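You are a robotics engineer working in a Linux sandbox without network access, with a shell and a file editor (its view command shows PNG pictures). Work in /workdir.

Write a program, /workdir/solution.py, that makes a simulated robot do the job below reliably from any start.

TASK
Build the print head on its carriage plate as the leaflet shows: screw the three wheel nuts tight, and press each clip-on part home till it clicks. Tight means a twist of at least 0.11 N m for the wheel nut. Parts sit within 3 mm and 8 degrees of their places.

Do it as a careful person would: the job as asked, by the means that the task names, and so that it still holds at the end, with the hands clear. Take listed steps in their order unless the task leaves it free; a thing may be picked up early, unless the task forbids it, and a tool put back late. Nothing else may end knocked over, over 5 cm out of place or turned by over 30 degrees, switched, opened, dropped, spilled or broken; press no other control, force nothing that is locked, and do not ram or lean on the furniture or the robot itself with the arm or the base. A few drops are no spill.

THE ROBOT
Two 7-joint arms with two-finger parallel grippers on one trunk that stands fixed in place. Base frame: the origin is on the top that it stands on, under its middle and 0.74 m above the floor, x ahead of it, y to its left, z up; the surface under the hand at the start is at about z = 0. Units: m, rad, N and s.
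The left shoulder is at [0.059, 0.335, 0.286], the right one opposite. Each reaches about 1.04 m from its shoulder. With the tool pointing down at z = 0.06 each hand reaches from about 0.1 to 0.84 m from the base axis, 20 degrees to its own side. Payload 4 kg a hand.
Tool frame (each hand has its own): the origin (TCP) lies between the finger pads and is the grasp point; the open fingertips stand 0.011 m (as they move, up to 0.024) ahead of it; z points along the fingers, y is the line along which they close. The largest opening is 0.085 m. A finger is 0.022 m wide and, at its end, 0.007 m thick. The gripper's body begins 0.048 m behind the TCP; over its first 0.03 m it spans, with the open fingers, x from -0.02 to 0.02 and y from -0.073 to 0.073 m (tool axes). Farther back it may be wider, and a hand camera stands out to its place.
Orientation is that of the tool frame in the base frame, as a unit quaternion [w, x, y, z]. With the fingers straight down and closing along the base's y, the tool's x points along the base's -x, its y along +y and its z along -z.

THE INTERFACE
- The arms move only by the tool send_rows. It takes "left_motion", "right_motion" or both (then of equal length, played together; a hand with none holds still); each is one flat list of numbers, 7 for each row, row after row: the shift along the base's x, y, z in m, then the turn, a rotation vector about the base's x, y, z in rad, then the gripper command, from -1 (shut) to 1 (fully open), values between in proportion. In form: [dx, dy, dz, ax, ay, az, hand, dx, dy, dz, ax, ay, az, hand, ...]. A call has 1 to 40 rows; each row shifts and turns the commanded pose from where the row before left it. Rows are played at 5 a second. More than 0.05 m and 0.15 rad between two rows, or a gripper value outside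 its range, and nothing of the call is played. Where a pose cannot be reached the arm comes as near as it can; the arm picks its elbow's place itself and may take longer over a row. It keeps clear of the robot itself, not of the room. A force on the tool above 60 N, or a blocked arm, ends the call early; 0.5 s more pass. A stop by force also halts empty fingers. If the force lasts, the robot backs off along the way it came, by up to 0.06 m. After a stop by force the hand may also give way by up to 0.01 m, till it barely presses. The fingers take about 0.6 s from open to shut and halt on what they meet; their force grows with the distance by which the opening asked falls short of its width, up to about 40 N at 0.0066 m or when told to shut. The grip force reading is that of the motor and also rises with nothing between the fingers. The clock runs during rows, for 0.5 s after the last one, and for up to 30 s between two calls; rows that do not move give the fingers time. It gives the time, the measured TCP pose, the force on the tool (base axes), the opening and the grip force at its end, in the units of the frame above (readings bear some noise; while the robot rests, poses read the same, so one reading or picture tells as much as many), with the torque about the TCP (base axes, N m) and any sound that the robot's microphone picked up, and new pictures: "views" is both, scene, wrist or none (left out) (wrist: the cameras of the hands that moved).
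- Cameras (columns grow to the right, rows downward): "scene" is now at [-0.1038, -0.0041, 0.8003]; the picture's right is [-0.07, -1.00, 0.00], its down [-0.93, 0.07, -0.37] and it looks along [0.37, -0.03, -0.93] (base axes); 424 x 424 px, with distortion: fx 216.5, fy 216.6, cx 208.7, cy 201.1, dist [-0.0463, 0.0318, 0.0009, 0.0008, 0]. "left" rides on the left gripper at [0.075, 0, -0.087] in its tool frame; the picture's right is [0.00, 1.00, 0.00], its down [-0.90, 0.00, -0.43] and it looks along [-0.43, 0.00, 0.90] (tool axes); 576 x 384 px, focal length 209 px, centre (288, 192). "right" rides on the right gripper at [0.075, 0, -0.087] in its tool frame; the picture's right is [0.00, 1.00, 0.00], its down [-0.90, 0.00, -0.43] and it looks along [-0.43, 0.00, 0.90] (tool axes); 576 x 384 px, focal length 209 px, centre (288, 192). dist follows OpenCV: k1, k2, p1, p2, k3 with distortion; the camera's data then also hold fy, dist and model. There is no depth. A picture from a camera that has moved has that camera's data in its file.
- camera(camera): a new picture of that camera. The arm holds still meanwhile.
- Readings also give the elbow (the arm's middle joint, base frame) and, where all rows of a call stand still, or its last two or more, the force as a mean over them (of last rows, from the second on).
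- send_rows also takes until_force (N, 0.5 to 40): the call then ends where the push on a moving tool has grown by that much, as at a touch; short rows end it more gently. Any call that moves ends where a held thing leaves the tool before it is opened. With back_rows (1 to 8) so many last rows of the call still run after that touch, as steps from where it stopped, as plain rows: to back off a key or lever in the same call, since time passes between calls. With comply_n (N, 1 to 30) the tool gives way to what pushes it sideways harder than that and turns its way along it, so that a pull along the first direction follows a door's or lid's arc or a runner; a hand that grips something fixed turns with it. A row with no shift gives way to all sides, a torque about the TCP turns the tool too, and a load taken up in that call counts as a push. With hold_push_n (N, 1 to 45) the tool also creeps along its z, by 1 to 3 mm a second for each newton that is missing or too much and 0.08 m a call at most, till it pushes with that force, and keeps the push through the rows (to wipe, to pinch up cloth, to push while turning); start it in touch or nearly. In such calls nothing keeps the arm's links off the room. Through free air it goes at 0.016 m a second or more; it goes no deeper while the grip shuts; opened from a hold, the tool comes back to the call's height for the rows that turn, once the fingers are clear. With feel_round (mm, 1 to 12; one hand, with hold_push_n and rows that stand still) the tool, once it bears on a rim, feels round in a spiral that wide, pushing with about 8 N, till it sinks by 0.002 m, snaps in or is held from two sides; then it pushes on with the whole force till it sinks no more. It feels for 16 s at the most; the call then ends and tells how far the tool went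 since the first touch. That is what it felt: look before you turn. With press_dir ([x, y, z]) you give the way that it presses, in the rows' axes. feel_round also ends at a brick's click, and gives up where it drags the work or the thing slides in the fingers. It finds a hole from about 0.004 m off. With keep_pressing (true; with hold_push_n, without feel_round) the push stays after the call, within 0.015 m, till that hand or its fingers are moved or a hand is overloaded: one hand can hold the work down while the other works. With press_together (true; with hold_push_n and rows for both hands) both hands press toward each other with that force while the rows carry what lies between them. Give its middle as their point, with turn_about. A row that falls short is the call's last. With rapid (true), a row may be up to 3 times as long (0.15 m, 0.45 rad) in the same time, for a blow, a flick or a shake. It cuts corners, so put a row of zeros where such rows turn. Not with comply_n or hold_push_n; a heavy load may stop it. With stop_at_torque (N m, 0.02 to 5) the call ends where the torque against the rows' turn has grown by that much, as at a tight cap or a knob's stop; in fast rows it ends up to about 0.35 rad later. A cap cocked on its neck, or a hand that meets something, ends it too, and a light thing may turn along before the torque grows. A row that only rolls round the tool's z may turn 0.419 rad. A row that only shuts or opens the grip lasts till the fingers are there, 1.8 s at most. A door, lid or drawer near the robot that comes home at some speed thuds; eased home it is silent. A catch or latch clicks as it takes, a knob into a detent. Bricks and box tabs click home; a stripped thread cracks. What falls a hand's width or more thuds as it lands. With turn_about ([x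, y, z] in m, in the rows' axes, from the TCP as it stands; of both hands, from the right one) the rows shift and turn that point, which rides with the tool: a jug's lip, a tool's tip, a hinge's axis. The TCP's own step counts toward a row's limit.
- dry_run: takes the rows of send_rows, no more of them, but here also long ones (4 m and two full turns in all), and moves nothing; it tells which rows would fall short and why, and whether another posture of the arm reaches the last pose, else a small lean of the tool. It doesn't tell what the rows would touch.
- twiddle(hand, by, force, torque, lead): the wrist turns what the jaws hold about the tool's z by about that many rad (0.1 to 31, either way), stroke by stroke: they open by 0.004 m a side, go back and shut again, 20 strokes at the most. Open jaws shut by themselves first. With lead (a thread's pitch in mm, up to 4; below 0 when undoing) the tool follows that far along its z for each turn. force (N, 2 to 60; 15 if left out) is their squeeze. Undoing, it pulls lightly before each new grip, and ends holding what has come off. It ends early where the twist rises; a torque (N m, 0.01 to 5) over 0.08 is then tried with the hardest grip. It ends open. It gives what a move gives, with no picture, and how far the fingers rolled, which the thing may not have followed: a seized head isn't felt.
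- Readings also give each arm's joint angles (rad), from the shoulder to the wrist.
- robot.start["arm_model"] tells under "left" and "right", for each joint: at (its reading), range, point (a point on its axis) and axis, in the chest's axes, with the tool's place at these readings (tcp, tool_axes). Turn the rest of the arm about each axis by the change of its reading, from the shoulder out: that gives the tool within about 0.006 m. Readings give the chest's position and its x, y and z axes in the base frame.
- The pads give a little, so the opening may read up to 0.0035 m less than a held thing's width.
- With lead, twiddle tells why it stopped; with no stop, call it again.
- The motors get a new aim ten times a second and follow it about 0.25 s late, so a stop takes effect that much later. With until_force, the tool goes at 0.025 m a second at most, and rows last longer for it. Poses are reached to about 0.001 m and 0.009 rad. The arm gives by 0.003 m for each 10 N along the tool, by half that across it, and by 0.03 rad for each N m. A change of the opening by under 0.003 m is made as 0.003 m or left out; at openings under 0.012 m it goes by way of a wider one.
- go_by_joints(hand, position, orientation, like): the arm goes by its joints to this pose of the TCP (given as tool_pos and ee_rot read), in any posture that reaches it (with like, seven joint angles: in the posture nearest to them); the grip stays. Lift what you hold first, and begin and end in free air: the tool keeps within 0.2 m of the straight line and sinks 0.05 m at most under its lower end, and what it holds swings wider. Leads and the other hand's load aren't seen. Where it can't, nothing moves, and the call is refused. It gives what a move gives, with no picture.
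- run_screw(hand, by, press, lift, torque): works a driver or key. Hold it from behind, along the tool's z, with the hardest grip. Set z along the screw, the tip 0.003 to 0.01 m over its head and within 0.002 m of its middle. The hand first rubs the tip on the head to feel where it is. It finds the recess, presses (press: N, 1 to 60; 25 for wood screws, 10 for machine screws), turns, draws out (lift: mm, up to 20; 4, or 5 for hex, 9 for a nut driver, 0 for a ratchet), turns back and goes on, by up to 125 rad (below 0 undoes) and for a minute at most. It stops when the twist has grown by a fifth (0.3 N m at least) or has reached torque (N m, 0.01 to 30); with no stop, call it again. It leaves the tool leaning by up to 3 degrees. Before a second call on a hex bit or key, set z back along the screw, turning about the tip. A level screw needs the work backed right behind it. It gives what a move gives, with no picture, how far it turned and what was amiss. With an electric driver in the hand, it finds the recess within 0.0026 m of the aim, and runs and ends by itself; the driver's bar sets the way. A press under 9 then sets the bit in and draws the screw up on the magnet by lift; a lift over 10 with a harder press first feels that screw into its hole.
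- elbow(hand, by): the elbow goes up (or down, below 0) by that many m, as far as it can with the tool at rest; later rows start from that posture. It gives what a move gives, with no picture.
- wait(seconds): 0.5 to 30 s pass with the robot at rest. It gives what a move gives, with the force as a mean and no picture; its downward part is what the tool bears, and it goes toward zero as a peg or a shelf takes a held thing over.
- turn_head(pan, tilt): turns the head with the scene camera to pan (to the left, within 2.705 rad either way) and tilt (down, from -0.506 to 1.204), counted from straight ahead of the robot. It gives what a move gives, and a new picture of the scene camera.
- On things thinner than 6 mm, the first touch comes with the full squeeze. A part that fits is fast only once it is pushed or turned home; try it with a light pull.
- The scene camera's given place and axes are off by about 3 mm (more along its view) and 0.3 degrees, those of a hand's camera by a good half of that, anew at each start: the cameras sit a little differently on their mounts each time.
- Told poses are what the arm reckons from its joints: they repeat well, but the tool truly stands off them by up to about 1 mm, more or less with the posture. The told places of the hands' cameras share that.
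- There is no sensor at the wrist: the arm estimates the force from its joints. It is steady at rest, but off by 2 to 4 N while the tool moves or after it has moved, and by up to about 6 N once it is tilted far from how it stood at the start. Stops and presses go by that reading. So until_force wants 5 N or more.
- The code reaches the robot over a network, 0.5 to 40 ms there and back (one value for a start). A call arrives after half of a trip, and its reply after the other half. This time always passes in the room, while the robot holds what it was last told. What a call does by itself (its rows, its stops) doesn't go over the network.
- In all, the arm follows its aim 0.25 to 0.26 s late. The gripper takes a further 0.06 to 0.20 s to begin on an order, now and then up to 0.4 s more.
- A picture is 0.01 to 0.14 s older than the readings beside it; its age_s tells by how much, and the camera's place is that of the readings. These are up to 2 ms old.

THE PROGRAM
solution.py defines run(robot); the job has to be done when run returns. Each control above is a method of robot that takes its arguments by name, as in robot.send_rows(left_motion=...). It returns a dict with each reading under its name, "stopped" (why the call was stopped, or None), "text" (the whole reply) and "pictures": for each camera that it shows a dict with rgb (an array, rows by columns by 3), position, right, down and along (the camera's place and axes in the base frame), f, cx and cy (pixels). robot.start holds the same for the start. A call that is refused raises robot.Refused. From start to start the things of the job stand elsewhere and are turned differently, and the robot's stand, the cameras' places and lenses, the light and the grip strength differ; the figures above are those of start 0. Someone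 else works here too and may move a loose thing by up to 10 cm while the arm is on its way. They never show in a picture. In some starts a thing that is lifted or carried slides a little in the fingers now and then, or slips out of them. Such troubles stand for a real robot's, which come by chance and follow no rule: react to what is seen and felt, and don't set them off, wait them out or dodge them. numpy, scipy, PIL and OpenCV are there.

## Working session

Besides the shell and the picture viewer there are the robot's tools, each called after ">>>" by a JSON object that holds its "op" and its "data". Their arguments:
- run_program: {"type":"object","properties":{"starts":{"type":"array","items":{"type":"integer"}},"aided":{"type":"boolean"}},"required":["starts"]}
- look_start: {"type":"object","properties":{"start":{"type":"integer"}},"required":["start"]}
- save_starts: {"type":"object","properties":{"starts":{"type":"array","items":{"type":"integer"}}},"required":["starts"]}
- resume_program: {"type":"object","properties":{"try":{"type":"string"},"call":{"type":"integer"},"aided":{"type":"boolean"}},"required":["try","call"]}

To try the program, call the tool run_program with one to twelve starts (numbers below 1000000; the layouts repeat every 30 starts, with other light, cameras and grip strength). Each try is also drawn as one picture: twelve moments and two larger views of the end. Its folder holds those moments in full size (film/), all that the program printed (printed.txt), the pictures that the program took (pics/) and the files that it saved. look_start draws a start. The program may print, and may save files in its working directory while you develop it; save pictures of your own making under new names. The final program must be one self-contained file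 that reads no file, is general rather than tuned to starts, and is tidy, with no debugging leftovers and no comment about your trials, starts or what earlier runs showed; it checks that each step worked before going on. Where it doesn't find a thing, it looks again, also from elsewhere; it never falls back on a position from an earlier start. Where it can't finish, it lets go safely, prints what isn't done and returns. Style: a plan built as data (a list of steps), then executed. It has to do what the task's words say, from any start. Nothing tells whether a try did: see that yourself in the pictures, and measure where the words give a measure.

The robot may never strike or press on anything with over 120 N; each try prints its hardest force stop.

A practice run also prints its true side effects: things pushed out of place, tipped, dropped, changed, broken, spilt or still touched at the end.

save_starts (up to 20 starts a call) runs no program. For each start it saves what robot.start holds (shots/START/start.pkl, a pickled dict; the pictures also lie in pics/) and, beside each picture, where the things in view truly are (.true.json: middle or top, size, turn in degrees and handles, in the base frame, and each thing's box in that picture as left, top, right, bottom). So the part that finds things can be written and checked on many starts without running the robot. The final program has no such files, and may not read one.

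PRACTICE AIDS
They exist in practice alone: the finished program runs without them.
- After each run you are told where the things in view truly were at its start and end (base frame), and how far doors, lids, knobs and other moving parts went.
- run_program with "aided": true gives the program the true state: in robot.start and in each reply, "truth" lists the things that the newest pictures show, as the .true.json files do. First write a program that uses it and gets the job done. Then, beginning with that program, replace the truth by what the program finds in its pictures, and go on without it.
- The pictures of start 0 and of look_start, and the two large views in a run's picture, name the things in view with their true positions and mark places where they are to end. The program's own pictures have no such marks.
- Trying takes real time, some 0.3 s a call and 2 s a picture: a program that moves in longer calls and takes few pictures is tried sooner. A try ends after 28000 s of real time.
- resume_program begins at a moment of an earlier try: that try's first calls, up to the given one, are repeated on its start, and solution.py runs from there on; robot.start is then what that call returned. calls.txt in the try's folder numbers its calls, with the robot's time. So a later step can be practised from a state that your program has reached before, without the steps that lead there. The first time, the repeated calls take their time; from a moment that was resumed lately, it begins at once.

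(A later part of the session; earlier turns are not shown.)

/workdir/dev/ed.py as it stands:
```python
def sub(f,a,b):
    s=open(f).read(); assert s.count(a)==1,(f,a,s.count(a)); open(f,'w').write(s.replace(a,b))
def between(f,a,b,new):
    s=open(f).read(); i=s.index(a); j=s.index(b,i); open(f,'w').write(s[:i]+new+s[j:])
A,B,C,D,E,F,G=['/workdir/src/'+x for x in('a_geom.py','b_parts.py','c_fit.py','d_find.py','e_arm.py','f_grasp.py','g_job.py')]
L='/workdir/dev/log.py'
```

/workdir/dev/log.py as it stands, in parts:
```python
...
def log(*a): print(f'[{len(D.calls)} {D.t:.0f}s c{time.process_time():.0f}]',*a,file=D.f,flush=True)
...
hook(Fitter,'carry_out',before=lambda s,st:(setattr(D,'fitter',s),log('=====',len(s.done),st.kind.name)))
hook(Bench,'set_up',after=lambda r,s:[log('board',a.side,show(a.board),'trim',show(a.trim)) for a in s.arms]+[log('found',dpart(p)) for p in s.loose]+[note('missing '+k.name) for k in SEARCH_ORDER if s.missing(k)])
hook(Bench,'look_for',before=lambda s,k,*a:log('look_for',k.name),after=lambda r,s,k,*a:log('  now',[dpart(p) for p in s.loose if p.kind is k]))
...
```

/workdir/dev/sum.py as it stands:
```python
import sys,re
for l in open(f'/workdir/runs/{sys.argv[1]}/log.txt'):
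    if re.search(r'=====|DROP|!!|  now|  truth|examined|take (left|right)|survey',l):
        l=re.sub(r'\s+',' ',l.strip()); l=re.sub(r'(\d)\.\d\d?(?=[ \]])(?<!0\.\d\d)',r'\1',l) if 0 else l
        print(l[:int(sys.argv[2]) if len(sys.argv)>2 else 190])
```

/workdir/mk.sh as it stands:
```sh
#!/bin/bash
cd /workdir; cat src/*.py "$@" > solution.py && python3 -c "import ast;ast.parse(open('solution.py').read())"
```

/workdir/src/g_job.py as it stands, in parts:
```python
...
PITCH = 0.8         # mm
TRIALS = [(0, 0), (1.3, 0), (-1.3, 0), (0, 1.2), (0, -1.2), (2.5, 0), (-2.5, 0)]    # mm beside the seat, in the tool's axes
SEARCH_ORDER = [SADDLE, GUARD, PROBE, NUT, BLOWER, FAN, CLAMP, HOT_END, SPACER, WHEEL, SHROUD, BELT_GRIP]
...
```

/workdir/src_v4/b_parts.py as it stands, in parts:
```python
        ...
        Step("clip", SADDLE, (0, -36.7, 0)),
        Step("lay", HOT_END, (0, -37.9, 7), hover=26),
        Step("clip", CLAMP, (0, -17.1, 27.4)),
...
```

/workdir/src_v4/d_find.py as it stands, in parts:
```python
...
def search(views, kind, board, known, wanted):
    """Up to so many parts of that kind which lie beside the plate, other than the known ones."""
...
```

```bash
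cd /workdir; for r in 017_start17 017_start4; do echo "#### $r"; awk '/===== 10/,/===== 11/' runs/$r/log.txt | sed 's/  */ /g' | cut -c1-190; done; awk '/===== 12/,/===== 13/' runs/017_start17/log.txt | sed 's/  */ /g' | cut -c1-190
```

```text
#### 017_start17
[283 1007s c45] ===== 10 hot end
[286 1015s c46] examined hot end [ 56.93 -106.79 10.96] up [0. 0. 1.] score 0.47 moved 0.7 | truth off [ 0.93 1.21 -0.04] yaw 2 tilt 0
[286 1015s c46] take right DETOUR up->[-0. -0. 1.] cost 7.1 lean 23 slide 0.0 depth 3.0 w 60 open 72
[288 1022s c46] lower True [ 0.03 -0.33 0.12] turn [ 0.1 -0.14 0.02]
[289 1022s c46] take look 0.49 area 3208
[291 1025s c46] width 0.0625 joints [ 0.89 0.38 -0.25 2.4 -0.43 0.62 -0.65]
[291 1025s c46] set down
[293 1032s c47] lower True [ 0.06 -0.17 -0.25] turn [ 0.42 0.11 -0.1 ]
[295 1034s c47] at hot end [ 368.46 -175.75 20.06] up [0. 0. 1.] score 0.30
[297 1038s c48] examined hot end [ 368.8 -174.05 20.02] up [-0. 0. 1.] score 0.50 moved 1.7 | truth off [ 1.8 -0.05 0.02] yaw -0 tilt 0
[297 1038s c48] take right direct cost 1.1 lean 0 slide -0.0 depth 3.0 w 22 open 34
[299 1044s c48] lower True [-0.21 0.51 -0.64] turn [ 0.18 -0.17 0.28]
[300 1044s c48] take look 0.44 area 2728
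[302 1046s c49] hold [0.22 1.17 0.01] y 1.17 agree 0.66/284 like 0.43
[303 1047s c49] width 0.022 joints [ 0.4 0.41 -0.08 2.13 0.05 0.6 0.14]
[305 1052s c49] hold [ 0.56 -1.75 0.01] y -0.57 agree 0.70/266 like 0.53
[305 1052s c49] seat [ 0.29 -0.68 -0. 0. -0. 0.12]
[307 1055s c49] touch rel [ 1.53 0.22 14.72] F [ 1.5 -0.5 1. ] clicks 0 w 0.022
[309 1057s c49] touch rel [-1.97 0.42 14.42] F [-0.6 -0.6 1.7] clicks 0 w 0.022
[311 1060s c49] touch rel [ 1.33 0.12 14.72] F [-2.2 0. 1.6] clicks 0 w 0.022
[313 1062s c49] touch rel [ 0.23 0.22 14.62] F [0.4 0.2 2.6] clicks 0 w 0.022
[315 1064s c49] touch rel [-0.07 0.02 14.72] F [1. 2.7 2.8] clicks 0 w 0.022
[317 1067s c49] touch rel [-3.17 -0.08 14.62] F [0.2 2.7 2. ] clicks 0 w 0.022
[319 1070s c49] touch rel [ 3.33 0.12 14.32] F [-1.4 2. 2.6] clicks 0 w 0.022
[320 1070s c49] !! no mount hot end
[320 1070s c49] set down
[322 1076s c49] lower True [ 0.38 -0.12 0.29] turn [ 0. 0.02 -0.18]
[324 1079s c49] at hot end [ 368.65 -175.75 20.06] up [-0. 0. 1.] score 0.30
[332 1092s c49] looked around 4
[332 1092s c55] examined hot end [ 369.77 -176.94 19.69] up [0. 0. 1.] score 0.51 moved 1.7 | truth off [-0.23 0.06 -0.31] yaw 0 tilt 0
[332 1092s c55] take right direct cost 0.7 lean -0 slide 0.0 depth 3.0 w 22 open 34
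[334 1106s c55] lower True [-0.62 0.85 0.29] turn [-0.02 0.22 -0.04]
[337 1108s c56] hold [-0.08 0.49 0. ] y 0.49 agree 0.67/231 like 0.46
[338 1109s c56] width 0.022 joints [ 0.7 0.41 0.32 2.13 -0.21 0.62 -0.97]
[340 1111s c56] hold [-0.5 0.53 0.01] y 1.02 agree 0.68/246 like 0.47
[340 1111s c56] seat [ 0.87 0.35 -0. -0. 0. 0.06]
[342 1115s c56] touch rel [ 0.4 0.52 -0.33] F [ 0.8 -0.8 2.9] clicks 0 w 0.022
[345 1117s c56] shows_on look 0.45 area 1607
[345 1117s c56] ===== 11 clamp
#### 017_start4
[241 924s c38] ===== 10 hot end
[243 926s c39] examined hot end [ 162.15 -110.87 11.04] up [0. 0. 1.] score 0.57 moved 0.6 | truth off [-0.85 0.13 0.04] yaw -0 tilt 0
[243 926s c39] take left direct cost 2.2 lean -0 slide -0.0 depth 3.0 w 22 open 34
[245 931s c39] lower True [-0.39 -0.35 -0.16] turn [ 0.12 -0.24 0.03]
[246 931s c39] take look 0.53 area 2769
[248 932s c39] hold [-0.03 -0.2 0.02] y -0.2 agree 0.65/226 like 0.59
[249 934s c39] width 0.0221 joints [ 1.37 0.58 0.06 1.78 -0.05 0.79 -1.34]
[251 935s c39] hold [-0.41 0.01 0.01] y -0.18 agree 0.72/225 like 0.52
[251 935s c39] seat [-0.64 -0.46 -0. -0. 0. -0.03]
[253 938s c39] touch rel [ 0.12 -0.18 14.92] F [0.8 0.5 2. ] clicks 1 w 0.0221
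[255 940s c39] touch rel [ 1.22 0.02 15.32] F [ 2.4 -1.8 2.1] clicks 1 w 0.0221
[257 943s c39] touch rel [-1.28 -0.38 15.22] F [ 1.8 -2.1 2.5] clicks 1 w 0.0221
[259 945s c39] touch rel [-0.08 -0.28 14.82] F [ 1.3 -1.2 1.3] clicks 1 w 0.0221
[261 948s c39] touch rel [ 0.12 0.12 15.32] F [ 1.1 -3.1 4.1] clicks 1 w 0.0221
[263 950s c39] touch rel [ 2.72 -0.08 14.82] F [-0.1 -3. 1.7] clicks 1 w 0.0221
[265 953s c39] touch rel [-2.58 -0.08 14.72] F [ 0.2 -3.3 0.9] clicks 1 w 0.0221
[266 954s c39] !! no mount hot end
[266 954s c39] set down
[268 959s c39] lower True [-0.82 0.88 -0.12] turn [ 0.36 -0. 0.17]
[270 961s c39] at hot end [376.46 167.01 20.06] up [0. 0. 1.] score 0.30
[278 977s c39] looked around 4
[278 977s c50] examined hot end [376.89 167.47 19.85] up [-0. 0. 1.] score 0.47 moved 0.7 | truth off [-1.11 0.47 -0.15] yaw 0 tilt 0
[278 977s c50] take left direct cost 0.7 lean 0 slide -0.0 depth 3.0 w 22 open 34
[280 994s c50] lower True [-0.36 -0.23 0.13] turn [0.1 0.16 0.03]
[283 995s c50] hold [-0.19 0.35 0.01] y 0.35 agree 0.71/267 like 0.42
[284 996s c50] width 0.0221 joints [-0.09 0.56 -0.76 2.07 0.57 0.73 1.7 ]
[286 999s c51] hold [-0.14 0.2 -0.01] y 0.55 agree 0.69/268 like 0.46
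[286 999s c51] seat [-0.8 -0.43 -0. 0. -0. 0.04]
[288 1003s c51] touch rel [-0.67 -0.14 -0.41] F [ 1.4 -1.5 3. ] clicks 1 w 0.0221
[291 1005s c51] shows_on look 0.45 area 1704
[291 1005s c51] ===== 11 clamp
[382 1184s c61] ===== 12 shroud
[384 1188s c61] examined shroud [ 307.7 -114.7 27.66] up [0. 0. 1.] score 0.62 moved 0.5 | truth off [ 0.7 -0.7 -0.34] yaw 0 tilt 0
[384 1188s c61] take right direct cost 0.7 lean 0 slide -0.0 depth 5.0 w 36 open 48
[386 1193s c61] lower True [-1.1 -0.11 0.01] turn [ 0.09 -0.34 -0.23]
[387 1193s c61] take look 0.40 area 4278
[389 1194s c61] hold [0.11 0.48 0.03] y 0.47 agree 0.52/333 like 0.36
[390 1196s c61] width 0.036 joints [ 0.51 0.36 -0.26 2.15 0.15 0.65 0.3 ]
[392 1200s c62] hold [-1.19 0.64 -0.01] y 1.11 agree 0.36/351 like 0.26
[392 1200s c62] seat [ 0.3 0.61 -0. -0. 0. -0.02]
[394 1202s c62] touch rel [-0.74 0.01 11.87] F [-0.8 -0.3 2.6] clicks 1 w 0.036
[396 1204s c62] press 25 peak 21.2 rel [-0.74 0.31 11.77] F [-0.5 0.5 2.5] clicks 1 w 0.036
[398 1207s c62] touch rel [ 0.46 0.21 12.17] F [-1.3 -0.3 1.5] clicks 1 w 0.036
[400 1209s c62] press 25 peak 22.9 rel [ 0.56 0.31 12.07] F [-3.2 -0.4 2.2] clicks 1 w 0.036
[402 1212s c62] touch rel [-0.24 0.21 11.97] F [-0.7 0.2 0.4] clicks 1 w 0.036
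[404 1214s c62] press 25 peak 21.1 rel [-0.44 0.31 11.97] F [-1.1 0.4 0. ] clicks 1 w 0.036
[406 1217s c62] touch rel [ 0.26 -0.79 11.87] F [0. 0.5 2. ] clicks 1 w 0.036
[408 1219s c62] press 25 peak 19.9 rel [ 0.36 -0.99 11.97] F [0. 2.2 1.3] clicks 1 w 0.036
[410 1221s c62] touch rel [-0.34 0.11 11.97] F [-0.5 -1.1 1.8] clicks 1 w 0.036
[412 1224s c62] press 25 peak 20.5 rel [-0.44 0.31 11.97] F [ 0.2 -1.1 2. ] clicks 1 w 0.036
[414 1226s c62] touch rel [ 0.56 0.21 12.07] F [-2.7 -0.1 1.6] clicks 1 w 0.036
[416 1228s c62] press 25 peak 22.4 rel [ 0.56 0.31 11.87] F [-4.5 -0.5 4. ] clicks 1 w 0.036
[418 1231s c62] touch rel [-1.04 0.31 11.47] F [-1.2 0.7 -0.1] clicks 1 w 0.036
[420 1233s c62] press 25 peak 11.2 rel [-1.64 0.11 6.27] F [-2.7 -1.8 2.2] clicks 1 w 0.036
[421 1234s c62] !! no mount shroud
[421 1234s c62] set down
[424 1241s c62] lower False [0.78 0.46 5.01] turn [ 0.1 -0.03 0.17]
[426 1243s c62] at shroud [ 369. -135.11 27.75] up [-0. -0. 1.] score 0.30
[434 1259s c62] looked around 4
[434 1259s c64] examined shroud [ 370.83 -136.29 27.53] up [-0. 0. 1.] score 0.58 moved 2.2 | truth off [ 0.83 -1.29 -0.47] yaw 0 tilt 0
[434 1259s c64] take right direct cost 0.6 lean -0 slide -0.0 depth 5.0 w 36 open 48
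[436 1266s c64] lower True [-0.35 -0.31 0.14] turn [ 0.05 -0.17 -0.2 ]
[439 1268s c64] hold [-0.12 -0.23 0.03] y -0.23 agree 0.49/332 like 0.44
[440 1269s c64] width 0.036 joints [ 0.04 0.52 -0.71 2.03 0.49 0.77 1.51]
[442 1272s c65] hold [-0.18 -0.3 0.02] y -0.52 agree 0.48/332 like 0.37
[442 1272s c65] seat [ 0.45 -0.24 -0. 0. -0. 0.02]
[444 1276s c65] touch rel [0.39 0.21 0.29] F [-0.3 0.5 1. ] clicks 1 w 0.036
[446 1278s c65] press 25 peak 19.0 rel [ 0.79 0.21 -0.81] F [-0.2 2.8 -0.4] clicks 2 w 0.036
[448 1280s c65] ===== 13 fan
```

View /workdir/runs/017_start17/film.png

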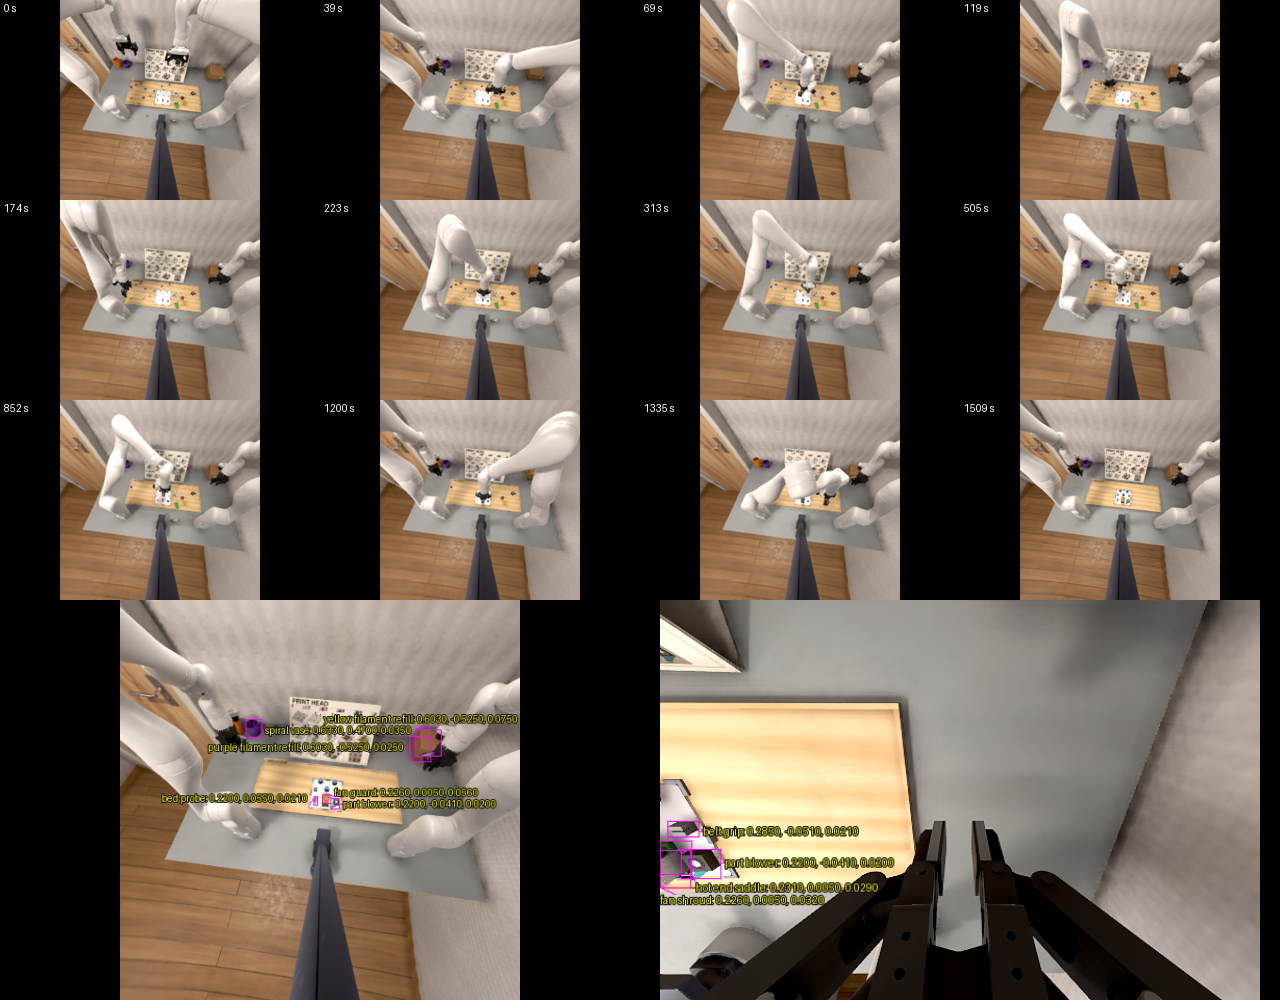

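```bash
cd /workdir; cat > dev/s2.py <<'E'
import glob,re,sys
import numpy as np
kind=sys.argv[1]
for f in sorted(glob.glob('runs/0*/log.txt')):
    if int(f[5:8])<int(sys.argv[2] if len(sys.argv)>2 else 13): continue
    on=False; out=[]
    for l in open(f):
        if '=====' in l: on=l.strip().endswith(kind)
        if not on: continue
        if m:=re.search(r'take (\w)\w+ direct',l): out.append('| '+m[1])
        if m:=re.search(r'  hold \[(.*?)\]',l): out.append('h%.1f,%.1f'%tuple(map(float,m[1].split()[:2])))
        if m:=re.search(r'  seat \[(.*?)\]',l): out.append('s%.1f,%.1f'%tuple(map(float,m[1].split()[:2])))
        if m:=re.search(r'  touch rel \[(.*?)\]',l): out.append('(%.1f %.1f %.1f)'%tuple(map(float,m[1].split())))
    print(f[5:-8],*out)
E
python3 dev/s2.py "hot end"
```

```text
013_start0 | r h-0.0,-0.3 h-0.1,1.0 s0.8,0.1
013_start19 | l h0.1,0.4 h0.6,-0.4 s0.4,-0.9
013_start22 | r h-0.2,-0.4 h0.7,0.7 s0.7,-0.7
013_start7 | l h-0.6,-0.5 h-0.2,0.1 s0.5,-0.8
014_start10 | l h-0.0,0.2 h-0.0,-0.1 s-0.3,0.7 (0.1 -0.2 0.2)
014_start14 | l h-0.3,0.2 h-0.0,-0.1 s-0.5,0.3 (-0.7 -0.0 -0.5)
014_start23
014_start27 | r h-0.0,0.6 h-0.3,-0.1 s0.6,0.1 (-0.1 -0.1 15.5) (-0.1 -0.1 15.4) | r h0.7,-0.6 h-0.3,0.1 s0.7,-0.7 (-0.5 0.4 -0.4)
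015_start15 | l h-0.1,0.2 h-0.6,-0.2 s0.2,0.3 (0.8 0.1 15.5) (1.0 -0.0 15.6) (-1.2 -0.0 -0.0)
015_start17
015_start19
015_start23 | l h-0.1,-0.0 h-0.1,0.1 s0.3,-0.1 (0.1 -0.6 -0.2)
015_start25 | r h-0.0,-0.5 h-1.4,-0.0 | r h0.0,-0.1 h0.6,-0.2 s0.1,0.1 (0.3 -0.1 -0.2)
015_start28 | r h-0.6,-0.3 h0.8,0.7 s-0.2,0.2 (-0.0 0.0 -0.3)
015_start29 | r h0.1,0.6 h-0.6,-0.4 s0.5,0.6 (1.0 -0.5 15.6) (0.7 0.3 15.5) (-0.9 0.4 0.2)
015_start3
016_start31 | l h0.0,0.0
016_start32 | r h-0.0,0.1 | r h-0.1,0.2 h0.0,-0.4 s-0.6,-0.3 (-0.1 -0.6 -0.5)
016_start34 | l h0.0,0.3 | r h0.1,0.1 h0.4,-0.3 s0.1,0.6 (0.2 0.1 0.1)
016_start35 | r h-0.1,-0.2 | l h0.1,-0.0 h-0.5,-0.3 s-0.7,-0.7 (-0.4 0.5 0.0)
017_start17 | r h0.2,1.2 h0.6,-1.8 s0.3,-0.7 (1.5 0.2 14.7) (-2.0 0.4 14.4) (1.3 0.1 14.7) (0.2 0.2 14.6) (-0.1 0.0 14.7) (-3.2 -0.1 14.6) (3.3 0.1 14.3) | r h-0.1,0.5 h-0.5,0.5 s0.9,0.3 (0.4 0.5 -0.3)
017_start19 | r h-0.1,0.2 h1.2,-0.9 s0.2,-0.7 (-0.4 0.0 15.4) (-1.3 -0.2 -0.1)
017_start3 | l h0.1,0.2 h-0.3,-0.3 s0.6,0.1 (0.0 -0.6 -0.8)
017_start4 | l h-0.0,-0.2 h-0.4,0.0 s-0.6,-0.5 (0.1 -0.2 14.9) (1.2 0.0 15.3) (-1.3 -0.4 15.2) (-0.1 -0.3 14.8) (0.1 0.1 15.3) (2.7 -0.1 14.8) (-2.6 -0.1 14.7) | l h-0.2,0.3 h-0.1,0.2 s-0.8,-0.4 (-0.7 -0.1 -0.4)
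```

```bash
cd /workdir; for k in saddle clamp shroud fan guard blower probe; do echo "## $k"; python3 dev/s2.py "$k" 14 | grep -v '^016' | grep '(' | sed -E 's/ h-?[0-9.]+,-?[0-9.]+//g; s/ s-?[0-9.]+,-?[0-9.]+//g; s/_start/:/' | tr '\n' ';'; echo; done
```

```text
## saddle
014:10 | l (0.7 -0.1 1.1) (1.0 -0.7 8.7);014:14 | r (0.4 1.1 1.0) (0.4 -0.8 9.1);014:27 | r (0.7 -0.5 1.3) (1.1 0.6 9.9);015:15 | l (0.2 -0.3 1.1) (1.3 -0.4 10.6);015:23 | l (0.1 -0.2 1.2) (1.0 0.7 10.2);015:25 | r (1.1 0.6 3.0) (1.1 0.2 2.9) (-2.2 -0.4 5.7) (0.9 -0.6 2.4) (0.9 0.2 2.5) (1.2 0.0 2.3) (-2.9 -0.1 4.7) | r (0.3 -0.2 0.7) (0.6 0.5 10.0);015:28 | r (1.3 0.9 1.4);015:29 | r (0.5 -0.7 1.6) (1.8 0.2 9.5);017:17 | l (-0.1 -0.2 1.1) (1.6 -0.4 10.5);017:19 | l (0.0 0.3 0.8);017:3 | l (0.5 -0.2 1.2) (1.5 0.6 9.6);017:4 | l (-0.1 0.2 1.1);
## clamp
014:10 | l (-0.1 0.1 0.7) (0.1 -0.4 8.5);014:14 | r (0.3 -0.1 3.3) (-0.7 0.1 8.8);014:27 | l (0.3 -0.2 0.6) (-3.5 0.8 8.7);015:15 | r (0.4 0.2 0.5);015:23 | l (-0.1 -0.1 0.7);015:25 | r (0.7 -0.6 0.5);015:28 | r (1.0 -0.2 0.7);015:29 | r (0.4 -0.5 0.5) (2.1 1.1 9.3);017:17 | r (0.6 0.6 0.6);017:19 | r (0.7 0.2 0.5);017:3 | r (0.3 0.3 0.7) (-1.0 0.3 9.3);017:4 | r (0.4 0.1 0.6) (1.8 0.6 9.5);
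## shroud
014:10 | r (-0.2 0.6 0.6) (0.7 0.1 15.5);014:14 | r (0.1 0.4 0.9) (1.4 -0.8 15.4);014:27 | r (-0.3 -0.3 0.8) (-0.4 0.2 15.2);015:15 | r (0.3 0.1 0.9);015:23 | r (-0.7 -0.1 1.0) (0.2 -0.3 15.1);015:25 | r (0.2 0.1 0.7) (-0.2 0.3 15.7);015:28 | r (-0.3 0.5 0.8) (0.8 0.4 15.2);015:29 | r (0.4 0.0 1.0) (-0.3 0.9 15.6);017:17 | r (-0.7 0.0 11.9) (0.5 0.2 12.2) (-0.2 0.2 12.0) (0.3 -0.8 11.9) (-0.3 0.1 12.0) (0.6 0.2 12.1) (-1.0 0.3 11.5) | r (0.4 0.2 0.3);017:19 | r (-0.1 0.3 0.9) (-0.2 -0.1 15.8);017:3 | r (0.1 0.6 0.6);017:4 | r (-0.1 0.2 0.8);
## fan
014:10 | r (0.5 0.1 1.4) (1.2 0.6 6.2);014:14 | r (0.6 0.7 0.7) (8.9 -0.2 5.8);014:27 | r (0.4 0.9 1.1) (0.5 -0.2 6.2);015:15 | r (0.5 -0.1 1.0) (-0.4 -0.1 6.3);015:23 | r | r (0.3 0.1 1.1) (0.4 0.2 5.5);015:28 | r (-0.2 -0.6 0.9);015:29 | r (0.0 0.4 1.4);017:17 | r (-0.0 0.6 1.0) (-0.6 -0.6 6.0);017:19 | r (-0.3 0.0 1.2) (1.5 -0.4 6.7);017:3 | r (-0.1 0.1 1.0) (0.9 0.9 6.9);017:4 | r (0.1 -0.3 1.1) (1.3 0.7 6.3);
## guard
014:10 | r (0.5 0.1 4.4) (-0.3 0.6 8.8);014:14 | r (0.1 -0.1 0.8);014:27 | r (0.6 0.3 0.9) (-0.5 0.1 8.2);015:15 | r (0.3 0.1 1.0) (0.2 -1.0 7.7);015:23 | r (0.6 0.2 4.0) (0.1 -0.2 6.6);015:28 | r (-0.0 0.4 5.0) (1.0 0.2 0.9) (0.5 -0.6 8.2);015:29 | r (0.1 -0.6 0.7) (5.0 0.5 7.2);017:17 | l (0.5 0.2 0.5);017:19 | r (0.3 0.2 0.8);017:3 | r (0.3 -0.1 0.7);017:4 | r (-0.6 -0.1 0.6) (0.6 -0.1 6.9);
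## blower
014:10 | r (-0.1 -0.3 1.3) (0.5 19.5 10.5);014:14 | r (0.1 -0.1 0.8) (-0.4 19.7 10.5);014:27 | r (0.7 0.5 0.9) (0.2 18.8 10.2);015:15 | l (0.1 -0.0 1.1) (-0.9 18.2 9.8);015:23 | r (0.5 0.5 1.3);015:28 | r (0.2 0.0 1.3) (0.5 20.2 9.8);015:29 | r (-0.2 -0.2 0.8);017:17 | r | r (0.5 0.2 1.1) (-0.0 18.8 11.3);017:19 | r | r (0.0 0.4 1.8) (-0.6 19.2 9.7);017:3 | r (0.0 -0.2 1.1);017:4 | r (-0.2 -0.1 1.0) (-0.4 19.3 10.6);
## probe
014:10 | l (0.4 0.4 1.1);014:14 | l (0.3 -0.4 0.9);014:27 | l (0.5 0.1 1.2);015:15 | l (0.0 -0.1 0.9) (-0.2 -0.5 6.7);015:23 | r (0.3 -0.1 1.2) (1.5 0.0 5.3);015:28 | l (0.9 -0.1 1.1) (0.8 0.3 6.0);015:29 | l (0.0 -0.3 1.0);017:17 | l (0.5 -0.2 0.9);017:19 | r (0.2 0.2 0.8);017:3 | l (-0.0 -0.0 0.9);017:4 | l (1.5 -0.1 0.4);
```

```bash
cd /workdir; cat > dev/e1.py <<'E'
exec(open('/workdir/dev/ed.py').read())
sub(B,'(0, -37.9, 7)','(0, -38.5, 7)')
between(G,'TRIALS =','SEARCH_ORDER','''# Where a part that won't go in is tried next: mm beside its seat, in the tool's axes.
TRIALS = [(0, 0), (0.8, 0), (-0.8, 0), (0, 1.2), (0, -1.2), (1.6, 0), (-1.6, 0), (2.6, 0), (-2.6, 0)]
''')
E
python3 dev/e1.py; ./mk.sh dev/log.py; for r in 17 19 3 4; do python3 dev/sum.py 017_start$r 170 | grep -B3 -A6 '!!' | head -70; echo; done | cut -c1-150 | head -150
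```

```text
[120 225s c32] ===== 3 wheel
[122 228s c33] examined wheel [400.38 254.25 13.99] up [-0. -0. 1.] score 0.80 moved 0.4 | truth off [ 0.38 -0.75 -0.01] yaw 0 tilt 0
[122 228s c33] take left direct cost 0.4 lean 0 slide -0.0 depth 3.0 w 24 open 36
[127 236s c33] !! the wheel is not between the fingers
[135 253s c34] examined wheel [268.11 134.1 13.91] up [ 0. -0. 1.] score 0.77 moved 0.5 | truth off [ 0.11 -0.9 -0.09] yaw 0 tilt 0
[135 253s c34] take left direct cost 1.4 lean 0 slide 0.0 depth 3.0 w 24 open 36
[148 271s c35] ===== 4 wheel
[151 280s c35] now ['wheel [239.88 195.22 13.85] up [-0. 0. 1.] score 0.72', 'wheel [345.49 239.29 13.99] up [0. 0. 1.] score 0.75 PROPPED']
[151 280s c35] !! the wheel is not where it was
[159 296s c40] examined wheel [345.28 239.47 13.92] up [-0. -0. 1.] score 0.77 moved 0.3 | truth off [ 0.28 -0.53 -0.08] yaw 0 tilt 0
[159 296s c40] take left direct cost 1.3 lean -0 slide -0.0 depth 3.0 w 24 open 36
[175 323s c40] ===== 5 wheel
[178 334s c41] examined wheel [240.95 195.61 13.99] up [-0. -0. 1.] score 0.69 moved 1.2 | truth off [ 0.95 -0.39 -0.01] yaw 0 tilt 0
[178 334s c41] take right direct cost 2.3 lean 0 slide -0.0 depth 3.0 w 24 open 36
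[191 349s c41] ===== 6 nut
--
[286 1015s c46] take right DETOUR up->[-0. -0. 1.] cost 7.1 lean 23 slide 0.0 depth 3.0 w 60 open 72
[297 1038s c48] examined hot end [ 368.8 -174.05 20.02] up [-0. 0. 1.] score 0.50 moved 1.7 | truth off [ 1.8 -0.05 0.02] yaw -0 tilt 0
[297 1038s c48] take right direct cost 1.1 lean 0 slide -0.0 depth 3.0 w 22 open 34
[320 1070s c49] !! no mount hot end
[332 1092s c55] examined hot end [ 369.77 -176.94 19.69] up [0. 0. 1.] score 0.51 moved 1.7 | truth off [-0.23 0.06 -0.31] yaw 0 tilt 0
[332 1092s c55] take right direct cost 0.7 lean -0 slide 0.0 depth 3.0 w 22 open 34
[345 1117s c56] ===== 11 clamp
[351 1129s c58] examined clamp [ 88.36 -254.4 5.32] up [-0. 0. 1.] score 0.74 moved 1.8 | truth off [ 1.36 0.6 -0.68] yaw 1 tilt 0
[351 1129s c59] take right DETOUR up->[ 0. -0. 1.] cost 10.5 lean 38 slide 4.0 depth 1.0 w 11 open 23
[368 1163s c61] examined clamp [ 366.75 -179.14 14.28] up [0. 0. 1.] score 0.74 moved 4.5 | truth off [ 0.75 -1.14 -0.72] yaw -0 tilt 0
--
[382 1184s c61] ===== 12 shroud
[384 1188s c61] examined shroud [ 307.7 -114.7 27.66] up [0. 0. 1.] score 0.62 moved 0.5 | truth off [ 0.7 -0.7 -0.34] yaw 0 tilt 0
[384 1188s c61] take right direct cost 0.7 lean 0 slide -0.0 depth 5.0 w 36 open 48
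[421 1234s c62] !! no mount shroud
[434 1259s c64] examined shroud [ 370.83 -136.29 27.53] up [-0. 0. 1.] score 0.58 moved 2.2 | truth off [ 0.83 -1.29 -0.47] yaw 0 tilt 0
[434 1259s c64] take right direct cost 0.6 lean -0 slide -0.0 depth 5.0 w 36 open 48
[448 1280s c65] ===== 13 fan
[450 1282s c65] examined fan [ 281.79 -182.63 13.96] up [-0. 0. 1.] score 0.71 moved 0.7 | truth off [ 0.79 -0.63 -0.04] yaw 1 tilt 0
[450 1282s c65] take right direct cost 1.5 lean -0 slide 0.0 depth 2.5 w 30 open 42
[471 1309s c65] ===== 14 guard
--
[494 1354s c67] ===== 15 blower
[497 1360s c67] examined blower [ 345.08 -297.52 15.46] up [-0. 0. 1.] score 0.67 moved 0.8 | truth off [ 1.08 -0.52 -0.54] yaw 1 tilt 0
[497 1360s c67] take right direct cost 3.2 lean 0 slide -7.5 depth 3.0 w 30 open 42
[505 1375s c67] !! slid blower
[505 1375s c67] !! no mount blower
[512 1387s c68] examined blower [ 348.87 -156.23 15.45] up [-0. 0. 1.] score 0.62 moved 1.4
[512 1387s c68] take right direct cost 2.1 lean 0 slide -7.5 depth 3.0 w 30 open 42
[532 1411s c68] ===== 16 probe
[541 1435s c72] examined probe [331.16 345.44 16.3 ] up [-0. 0. 1.] score 0.64 moved 0.3 | truth off [ 0.16 -0.56 -0.7 ] yaw 0 tilt 0
[541 1435s c72] take left direct cost 1.9 lean -0 slide 0.0 depth -1.0 w 14 open 26
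[557 1464s c73] ===== 17 belt grip

[124 214s c29] ===== 5 wheel
[126 219s c31] examined wheel [143.97 301.16 4.98] up [-0. 0. 1.] score 0.39 moved 0.7 | truth off [-0.03 0.16 -0.02] yaw 0 tilt 0
[126 219s c33] take left DETOUR up->[0. 0. 1.] cost 7.2 lean 38 slide 4.0 depth 1.8 w 24 open 36
[131 229s c33] !! the wheel is not between the fingers
[139 247s c39] examined wheel [143.92 300.42 5.01] up [ 0. -0. 1.] score 0.25 moved 0.7 | truth off [-0.08 -0.58 0.01] yaw 0 tilt 0
[139 247s c40] take left DETOUR up->[-0. -0. 1.] cost 7.8 lean 38 slide 4.0 depth 1.8 w 24 open 36
[156 289s c41] examined wheel [415.64 196.5 13.83] up [0. 0. 1.] score 0.71 moved 2.4 | truth off [-0.36 -0.5 -0.17] yaw 0 tilt 0
[156 289s c41] take left direct cost 0.7 lean -0 slide -0.0 depth 3.0 w 24 open 36
[169 308s c42] ===== 6 nut
[171 311s c42] examined nut [434.88 340.79 15.99] up [0. 0. 1.] score 0.76 moved 0.3 | truth off [-0.12 -0.21 -0.01] yaw 0 tilt 0
--
[240 942s c45] take left direct cost 1.9 lean 0 slide 0.0 depth 3.0 w 27 open 39
[254 961s c45] ===== 10 hot end
[257 964s c46] now ['hot end [124.23 -72.43 11.05] up [-0. 0. 1.] score 0.56 PROPPED']
[257 964s c46] !! the hot end is not where it was
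[262 977s c67] examined hot end [124.66 -71.89 10.93] up [-0. 0. 1.] score 0.47 moved 0.7 | truth off [ 0.66 -0.89 -0.07] yaw 1 tilt 0
[262 977s c68] take right direct cost 4.5 lean 0 slide -7.5 depth 3.0 w 22 open 34
[278 1023s c68] ===== 11 clamp
[286 1040s c70] examined clamp [ 182.87 -311.44 5.46] up [-0. 0. 1.] score 0.74 moved 1.0 | truth off [ 0.87 -0.44 -0.54] yaw 0 tilt 0
[286 1040s c70] take right DETOUR up->[ 0. -0. 1.] cost 6.8 lean 30 slide 4.0 depth 2.5 w 34 open 46
[303 1078s c72] examined clamp [ 375.93 -186.64 14.45] up [-0. 0. 1.] score 0.74 moved 1.8 | truth off [-0.07 -0.64 -0.55] yaw 0 tilt 0
--
[384 1194s c75] examined blower [ 455.4 -178.49 15.46] up [-0. 0. 1.] score 0.70 moved 0.3 | truth off [ 0.4 -0.49 -0.54] yaw 0 tilt 0
[384 1194s c75] take right direct cost 3.1 lean -0 slide 7.5 depth 3.0 w 30 open 36
[393 1204s c76] now ['blower [ 455.5 -184.7 15.46] up [-0. 0. 1.] score 0.69 PROPPED']
[393 1204s c76] !! the blower has slipped out of the fingers
[401 1222s c97] examined blower [ 455.47 -184.76 15.49] up [-0. 0. 1.] score 0.69 moved 0.1 | truth off [ 0.47 -0.76 -0.51] yaw 1 tilt 0
[401 1222s c97] take right direct cost 3.6 lean 0 slide -7.5 depth 1.8 w 30 open 42
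[421 1269s c97] ===== 16 probe
[430 1293s c101] examined probe [298.7 445.04 7.23] up [1. 0. 0.] score 0.74 moved 0.3 | truth off [-0.3 0.04 0.23] yaw -115 tilt 90
[430 1293s c101] take left DETOUR up->[1. 0. 0.] cost 31.1 lean 8 slide -0.0 depth 3.0 w 15 open 27
[441 1321s c102] now ['probe [374.76 247.95 16.5 ] up [ 0. -0. 1.] score 0.60 PROPPED']
[441 1321s c102] !! the probe has slipped out of the fingers
[449 1337s c119] examined probe [373.77 248.68 16.14] up [ 1. 0. -0.] score 0.78 moved 1.3 | truth off [-0.23 -0.32 0.14] yaw -57 tilt 90
[449 1337s c119] take left DETOUR up->[ 1. 0. -0.] cost 33.7 lean 0 slide 0.0 depth 3.0 w 15 open 27
[468 1397s c123] examined probe [417.28 195.68 16.31] up [ 1. 0. -0.] score 0.74 moved 1.7 | truth off [-0.72 0.68 0.31] yaw -57 tilt 90
[468 1397s c123] take right DETOUR up->[ 0. -1. -0.] cost 30.7 lean -38 slide -0.0 depth 1.8 w 15 open 27
[485 1437s c127] examined probe [ 397.06 -145.55 31.99] up [ 0. -1. -0.] score 0.58 moved 0.1 | truth off [ 0.06 -0.55 -0.01] yaw -1 tilt 90
[485 1437s c127] take right DETOUR up->[ 0. -0. 1.] cost 16.2 lean 30 slide -0.0 depth -1.0 w 14 open 26
[493 1455s c127] now ['probe [ 416.71 -146.45 16.49] up [-0. -0. -1.] score 0.68 PROPPED']
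[493 1455s c127] !! the probe has slipped out of the fingers
[501 1472s c145] examined probe [ 415.4 -146.17 16.29] up [ 0. 0. -1.] score 0.78 moved 1.4 | truth off [-0.6 -0.17 -0.71] yaw -0 tilt 180
[501 1472s c145] take right DETOUR up->[ 0. -1. -0.] cost 27.9 lean 30 slide -0.0 depth -1.0 w 14 open 26
[518 1529s c150] examined probe [ 397.29 -144.39 31.89] up [-0. -1. -0.] score 0.60 moved 0.7 | truth off [-0.71 -0.39 -0.11] yaw 0 tilt 90
[518 1529s c150] take right DETOUR up->[0. 0. 1.] cost 19.6 lean -38 slide 4.0 depth -1.0 w 14 open 26
[535 1568s c153] examined probe [ 397.48 -145.7 16.32] up [0. 0. 1.] score 0.65 moved 0.6 | truth off [-0.52 0.3 -0.68] yaw -0 tilt 0
[535 1568s c153] take right direct cost 0.7 lean -0 slide -0.0 depth -1.0 w 14 open 26

[139 227s c26] ===== 6 nut
[141 231s c28] examined nut [428.69 277.49 15.99] up [ 0. -0. 1.] score 0.76 moved 0.3 | truth off [-0.31 0.49 -0.01] yaw 0 tilt 0
[141 231s c28] take left direct cost 0.3 lean -0 slide 0.0 depth 4.0 w 21 open 33
[146 238s c28] !! the nut is not between the fingers
[155 255s c32] now ['nut [326.59 300.85 15.99] up [0. 0. 1.] score 0.73', 'nut [298.23 351.2 15.86] up [0. 0. 1.] score 0.63', 'nut [345.52 252.99 15.
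[155 255s c32] !! the nut is not where it was
[163 274s c39] examined nut [345.48 252.54 15.95] up [0. 0. 1.] score 0.73 moved 0.5 | truth off [-0.52 0.54 -0.05] yaw 0 tilt 0
[163 274s c39] take left direct cost 0.9 lean -0 slide 0.0 depth 4.0 w 21 open 33
[184 487s c40] ===== 7 nut
[186 492s c42] examined nut [326.62 300.61 15.99] up [-0. -0. 1.] score 0.76 moved 0.1 | truth off [-0.38 0.61 -0.01] yaw 0 tilt 0
[186 492s c42] take left direct cost 1.1 lean 0 slide 0.0 depth 4.0 w 21 open 33
[207 699s c42] ===== 8 nut

[124 220s c32] ===== 5 wheel
[127 229s c33] examined wheel [154.48 194.96 4.99] up [ 0. -0. 1.] score 0.65 moved 1.1 | truth off [-0.52 0.96 -0.01] yaw 0 tilt 0
[127 229s c33] take right direct cost 5.1 lean 0 slide -0.0 depth 3.0 w 24 open 36
[135 242s c33] !! slid wheel
[135 242s c33] !! no mount wheel
[142 252s c34] examined wheel [ 415.92 -294.21 13.99] up [ 0. -0. 1.] score 0.76 moved 2.0 | truth off [-0.08 -0.21 -0.01] yaw 0 tilt 0
[142 252s c34] take right direct cost 0.3 lean -0 slide 0.0 depth 3.0 w 24 open 36
[155 269s c34] ===== 6 nut
[158 275s c34] examined nut [341.44 150.66 15.99] up [ 0. -0. 1.] score 0.76 moved 0.4 | truth off [-0.56 0.66 -0.01] yaw 0 tilt 0
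[158 275s c34] take left direct cost 0.3 lean -0 slide -0.0 depth 4.0 w 21 open 33
[179 480s c35] ===== 7 nut
--
[241 924s c38] ===== 10 hot end
[243 926s c39] examined hot end [ 162.15 -110.87 11.04] up [0. 0. 1.] score 0.57 moved 0.6 | truth off [-0.85 0.13 0.04] yaw -0 tilt 0
[243 926s c39] take left direct cost 2.2 lean -0 slide -0.0 depth 3.0 w 22 open 34
[266 954s c39] !! no mount hot end
[278 977s c50] examined hot end [376.89 167.47 19.85] up [-0. 0. 1.] score 0.47 moved 0.7 | truth off [-1.11 0.47 -0.15] yaw 0 tilt 0
[278 977s c50] take left direct cost 0.7 lean 0 slide -0.0 depth 3.0 w 22 open 34
[291 1005s c51] ===== 11 clamp
[300 1030s c53] examined clamp [ 257.92 -264.7 14.36] up [0. 0. 1.] score 0.79 moved 0.7 | truth off [-0.08 0.3 -0.64] yaw -0 tilt 0
[300 1030s c53] take right DETOUR up->[-0. -0. 1.] cost 6.1 lean 8 slide -0.0 depth 2.5 w 34 open 46
[317 1066s c55] examined clamp [ 417.14 -293.45 14.28] up [0. 0. 1.] score 0.78 moved 1.6 | truth off [ 0.14 -0.45 -0.72] yaw -0 tilt 0
```

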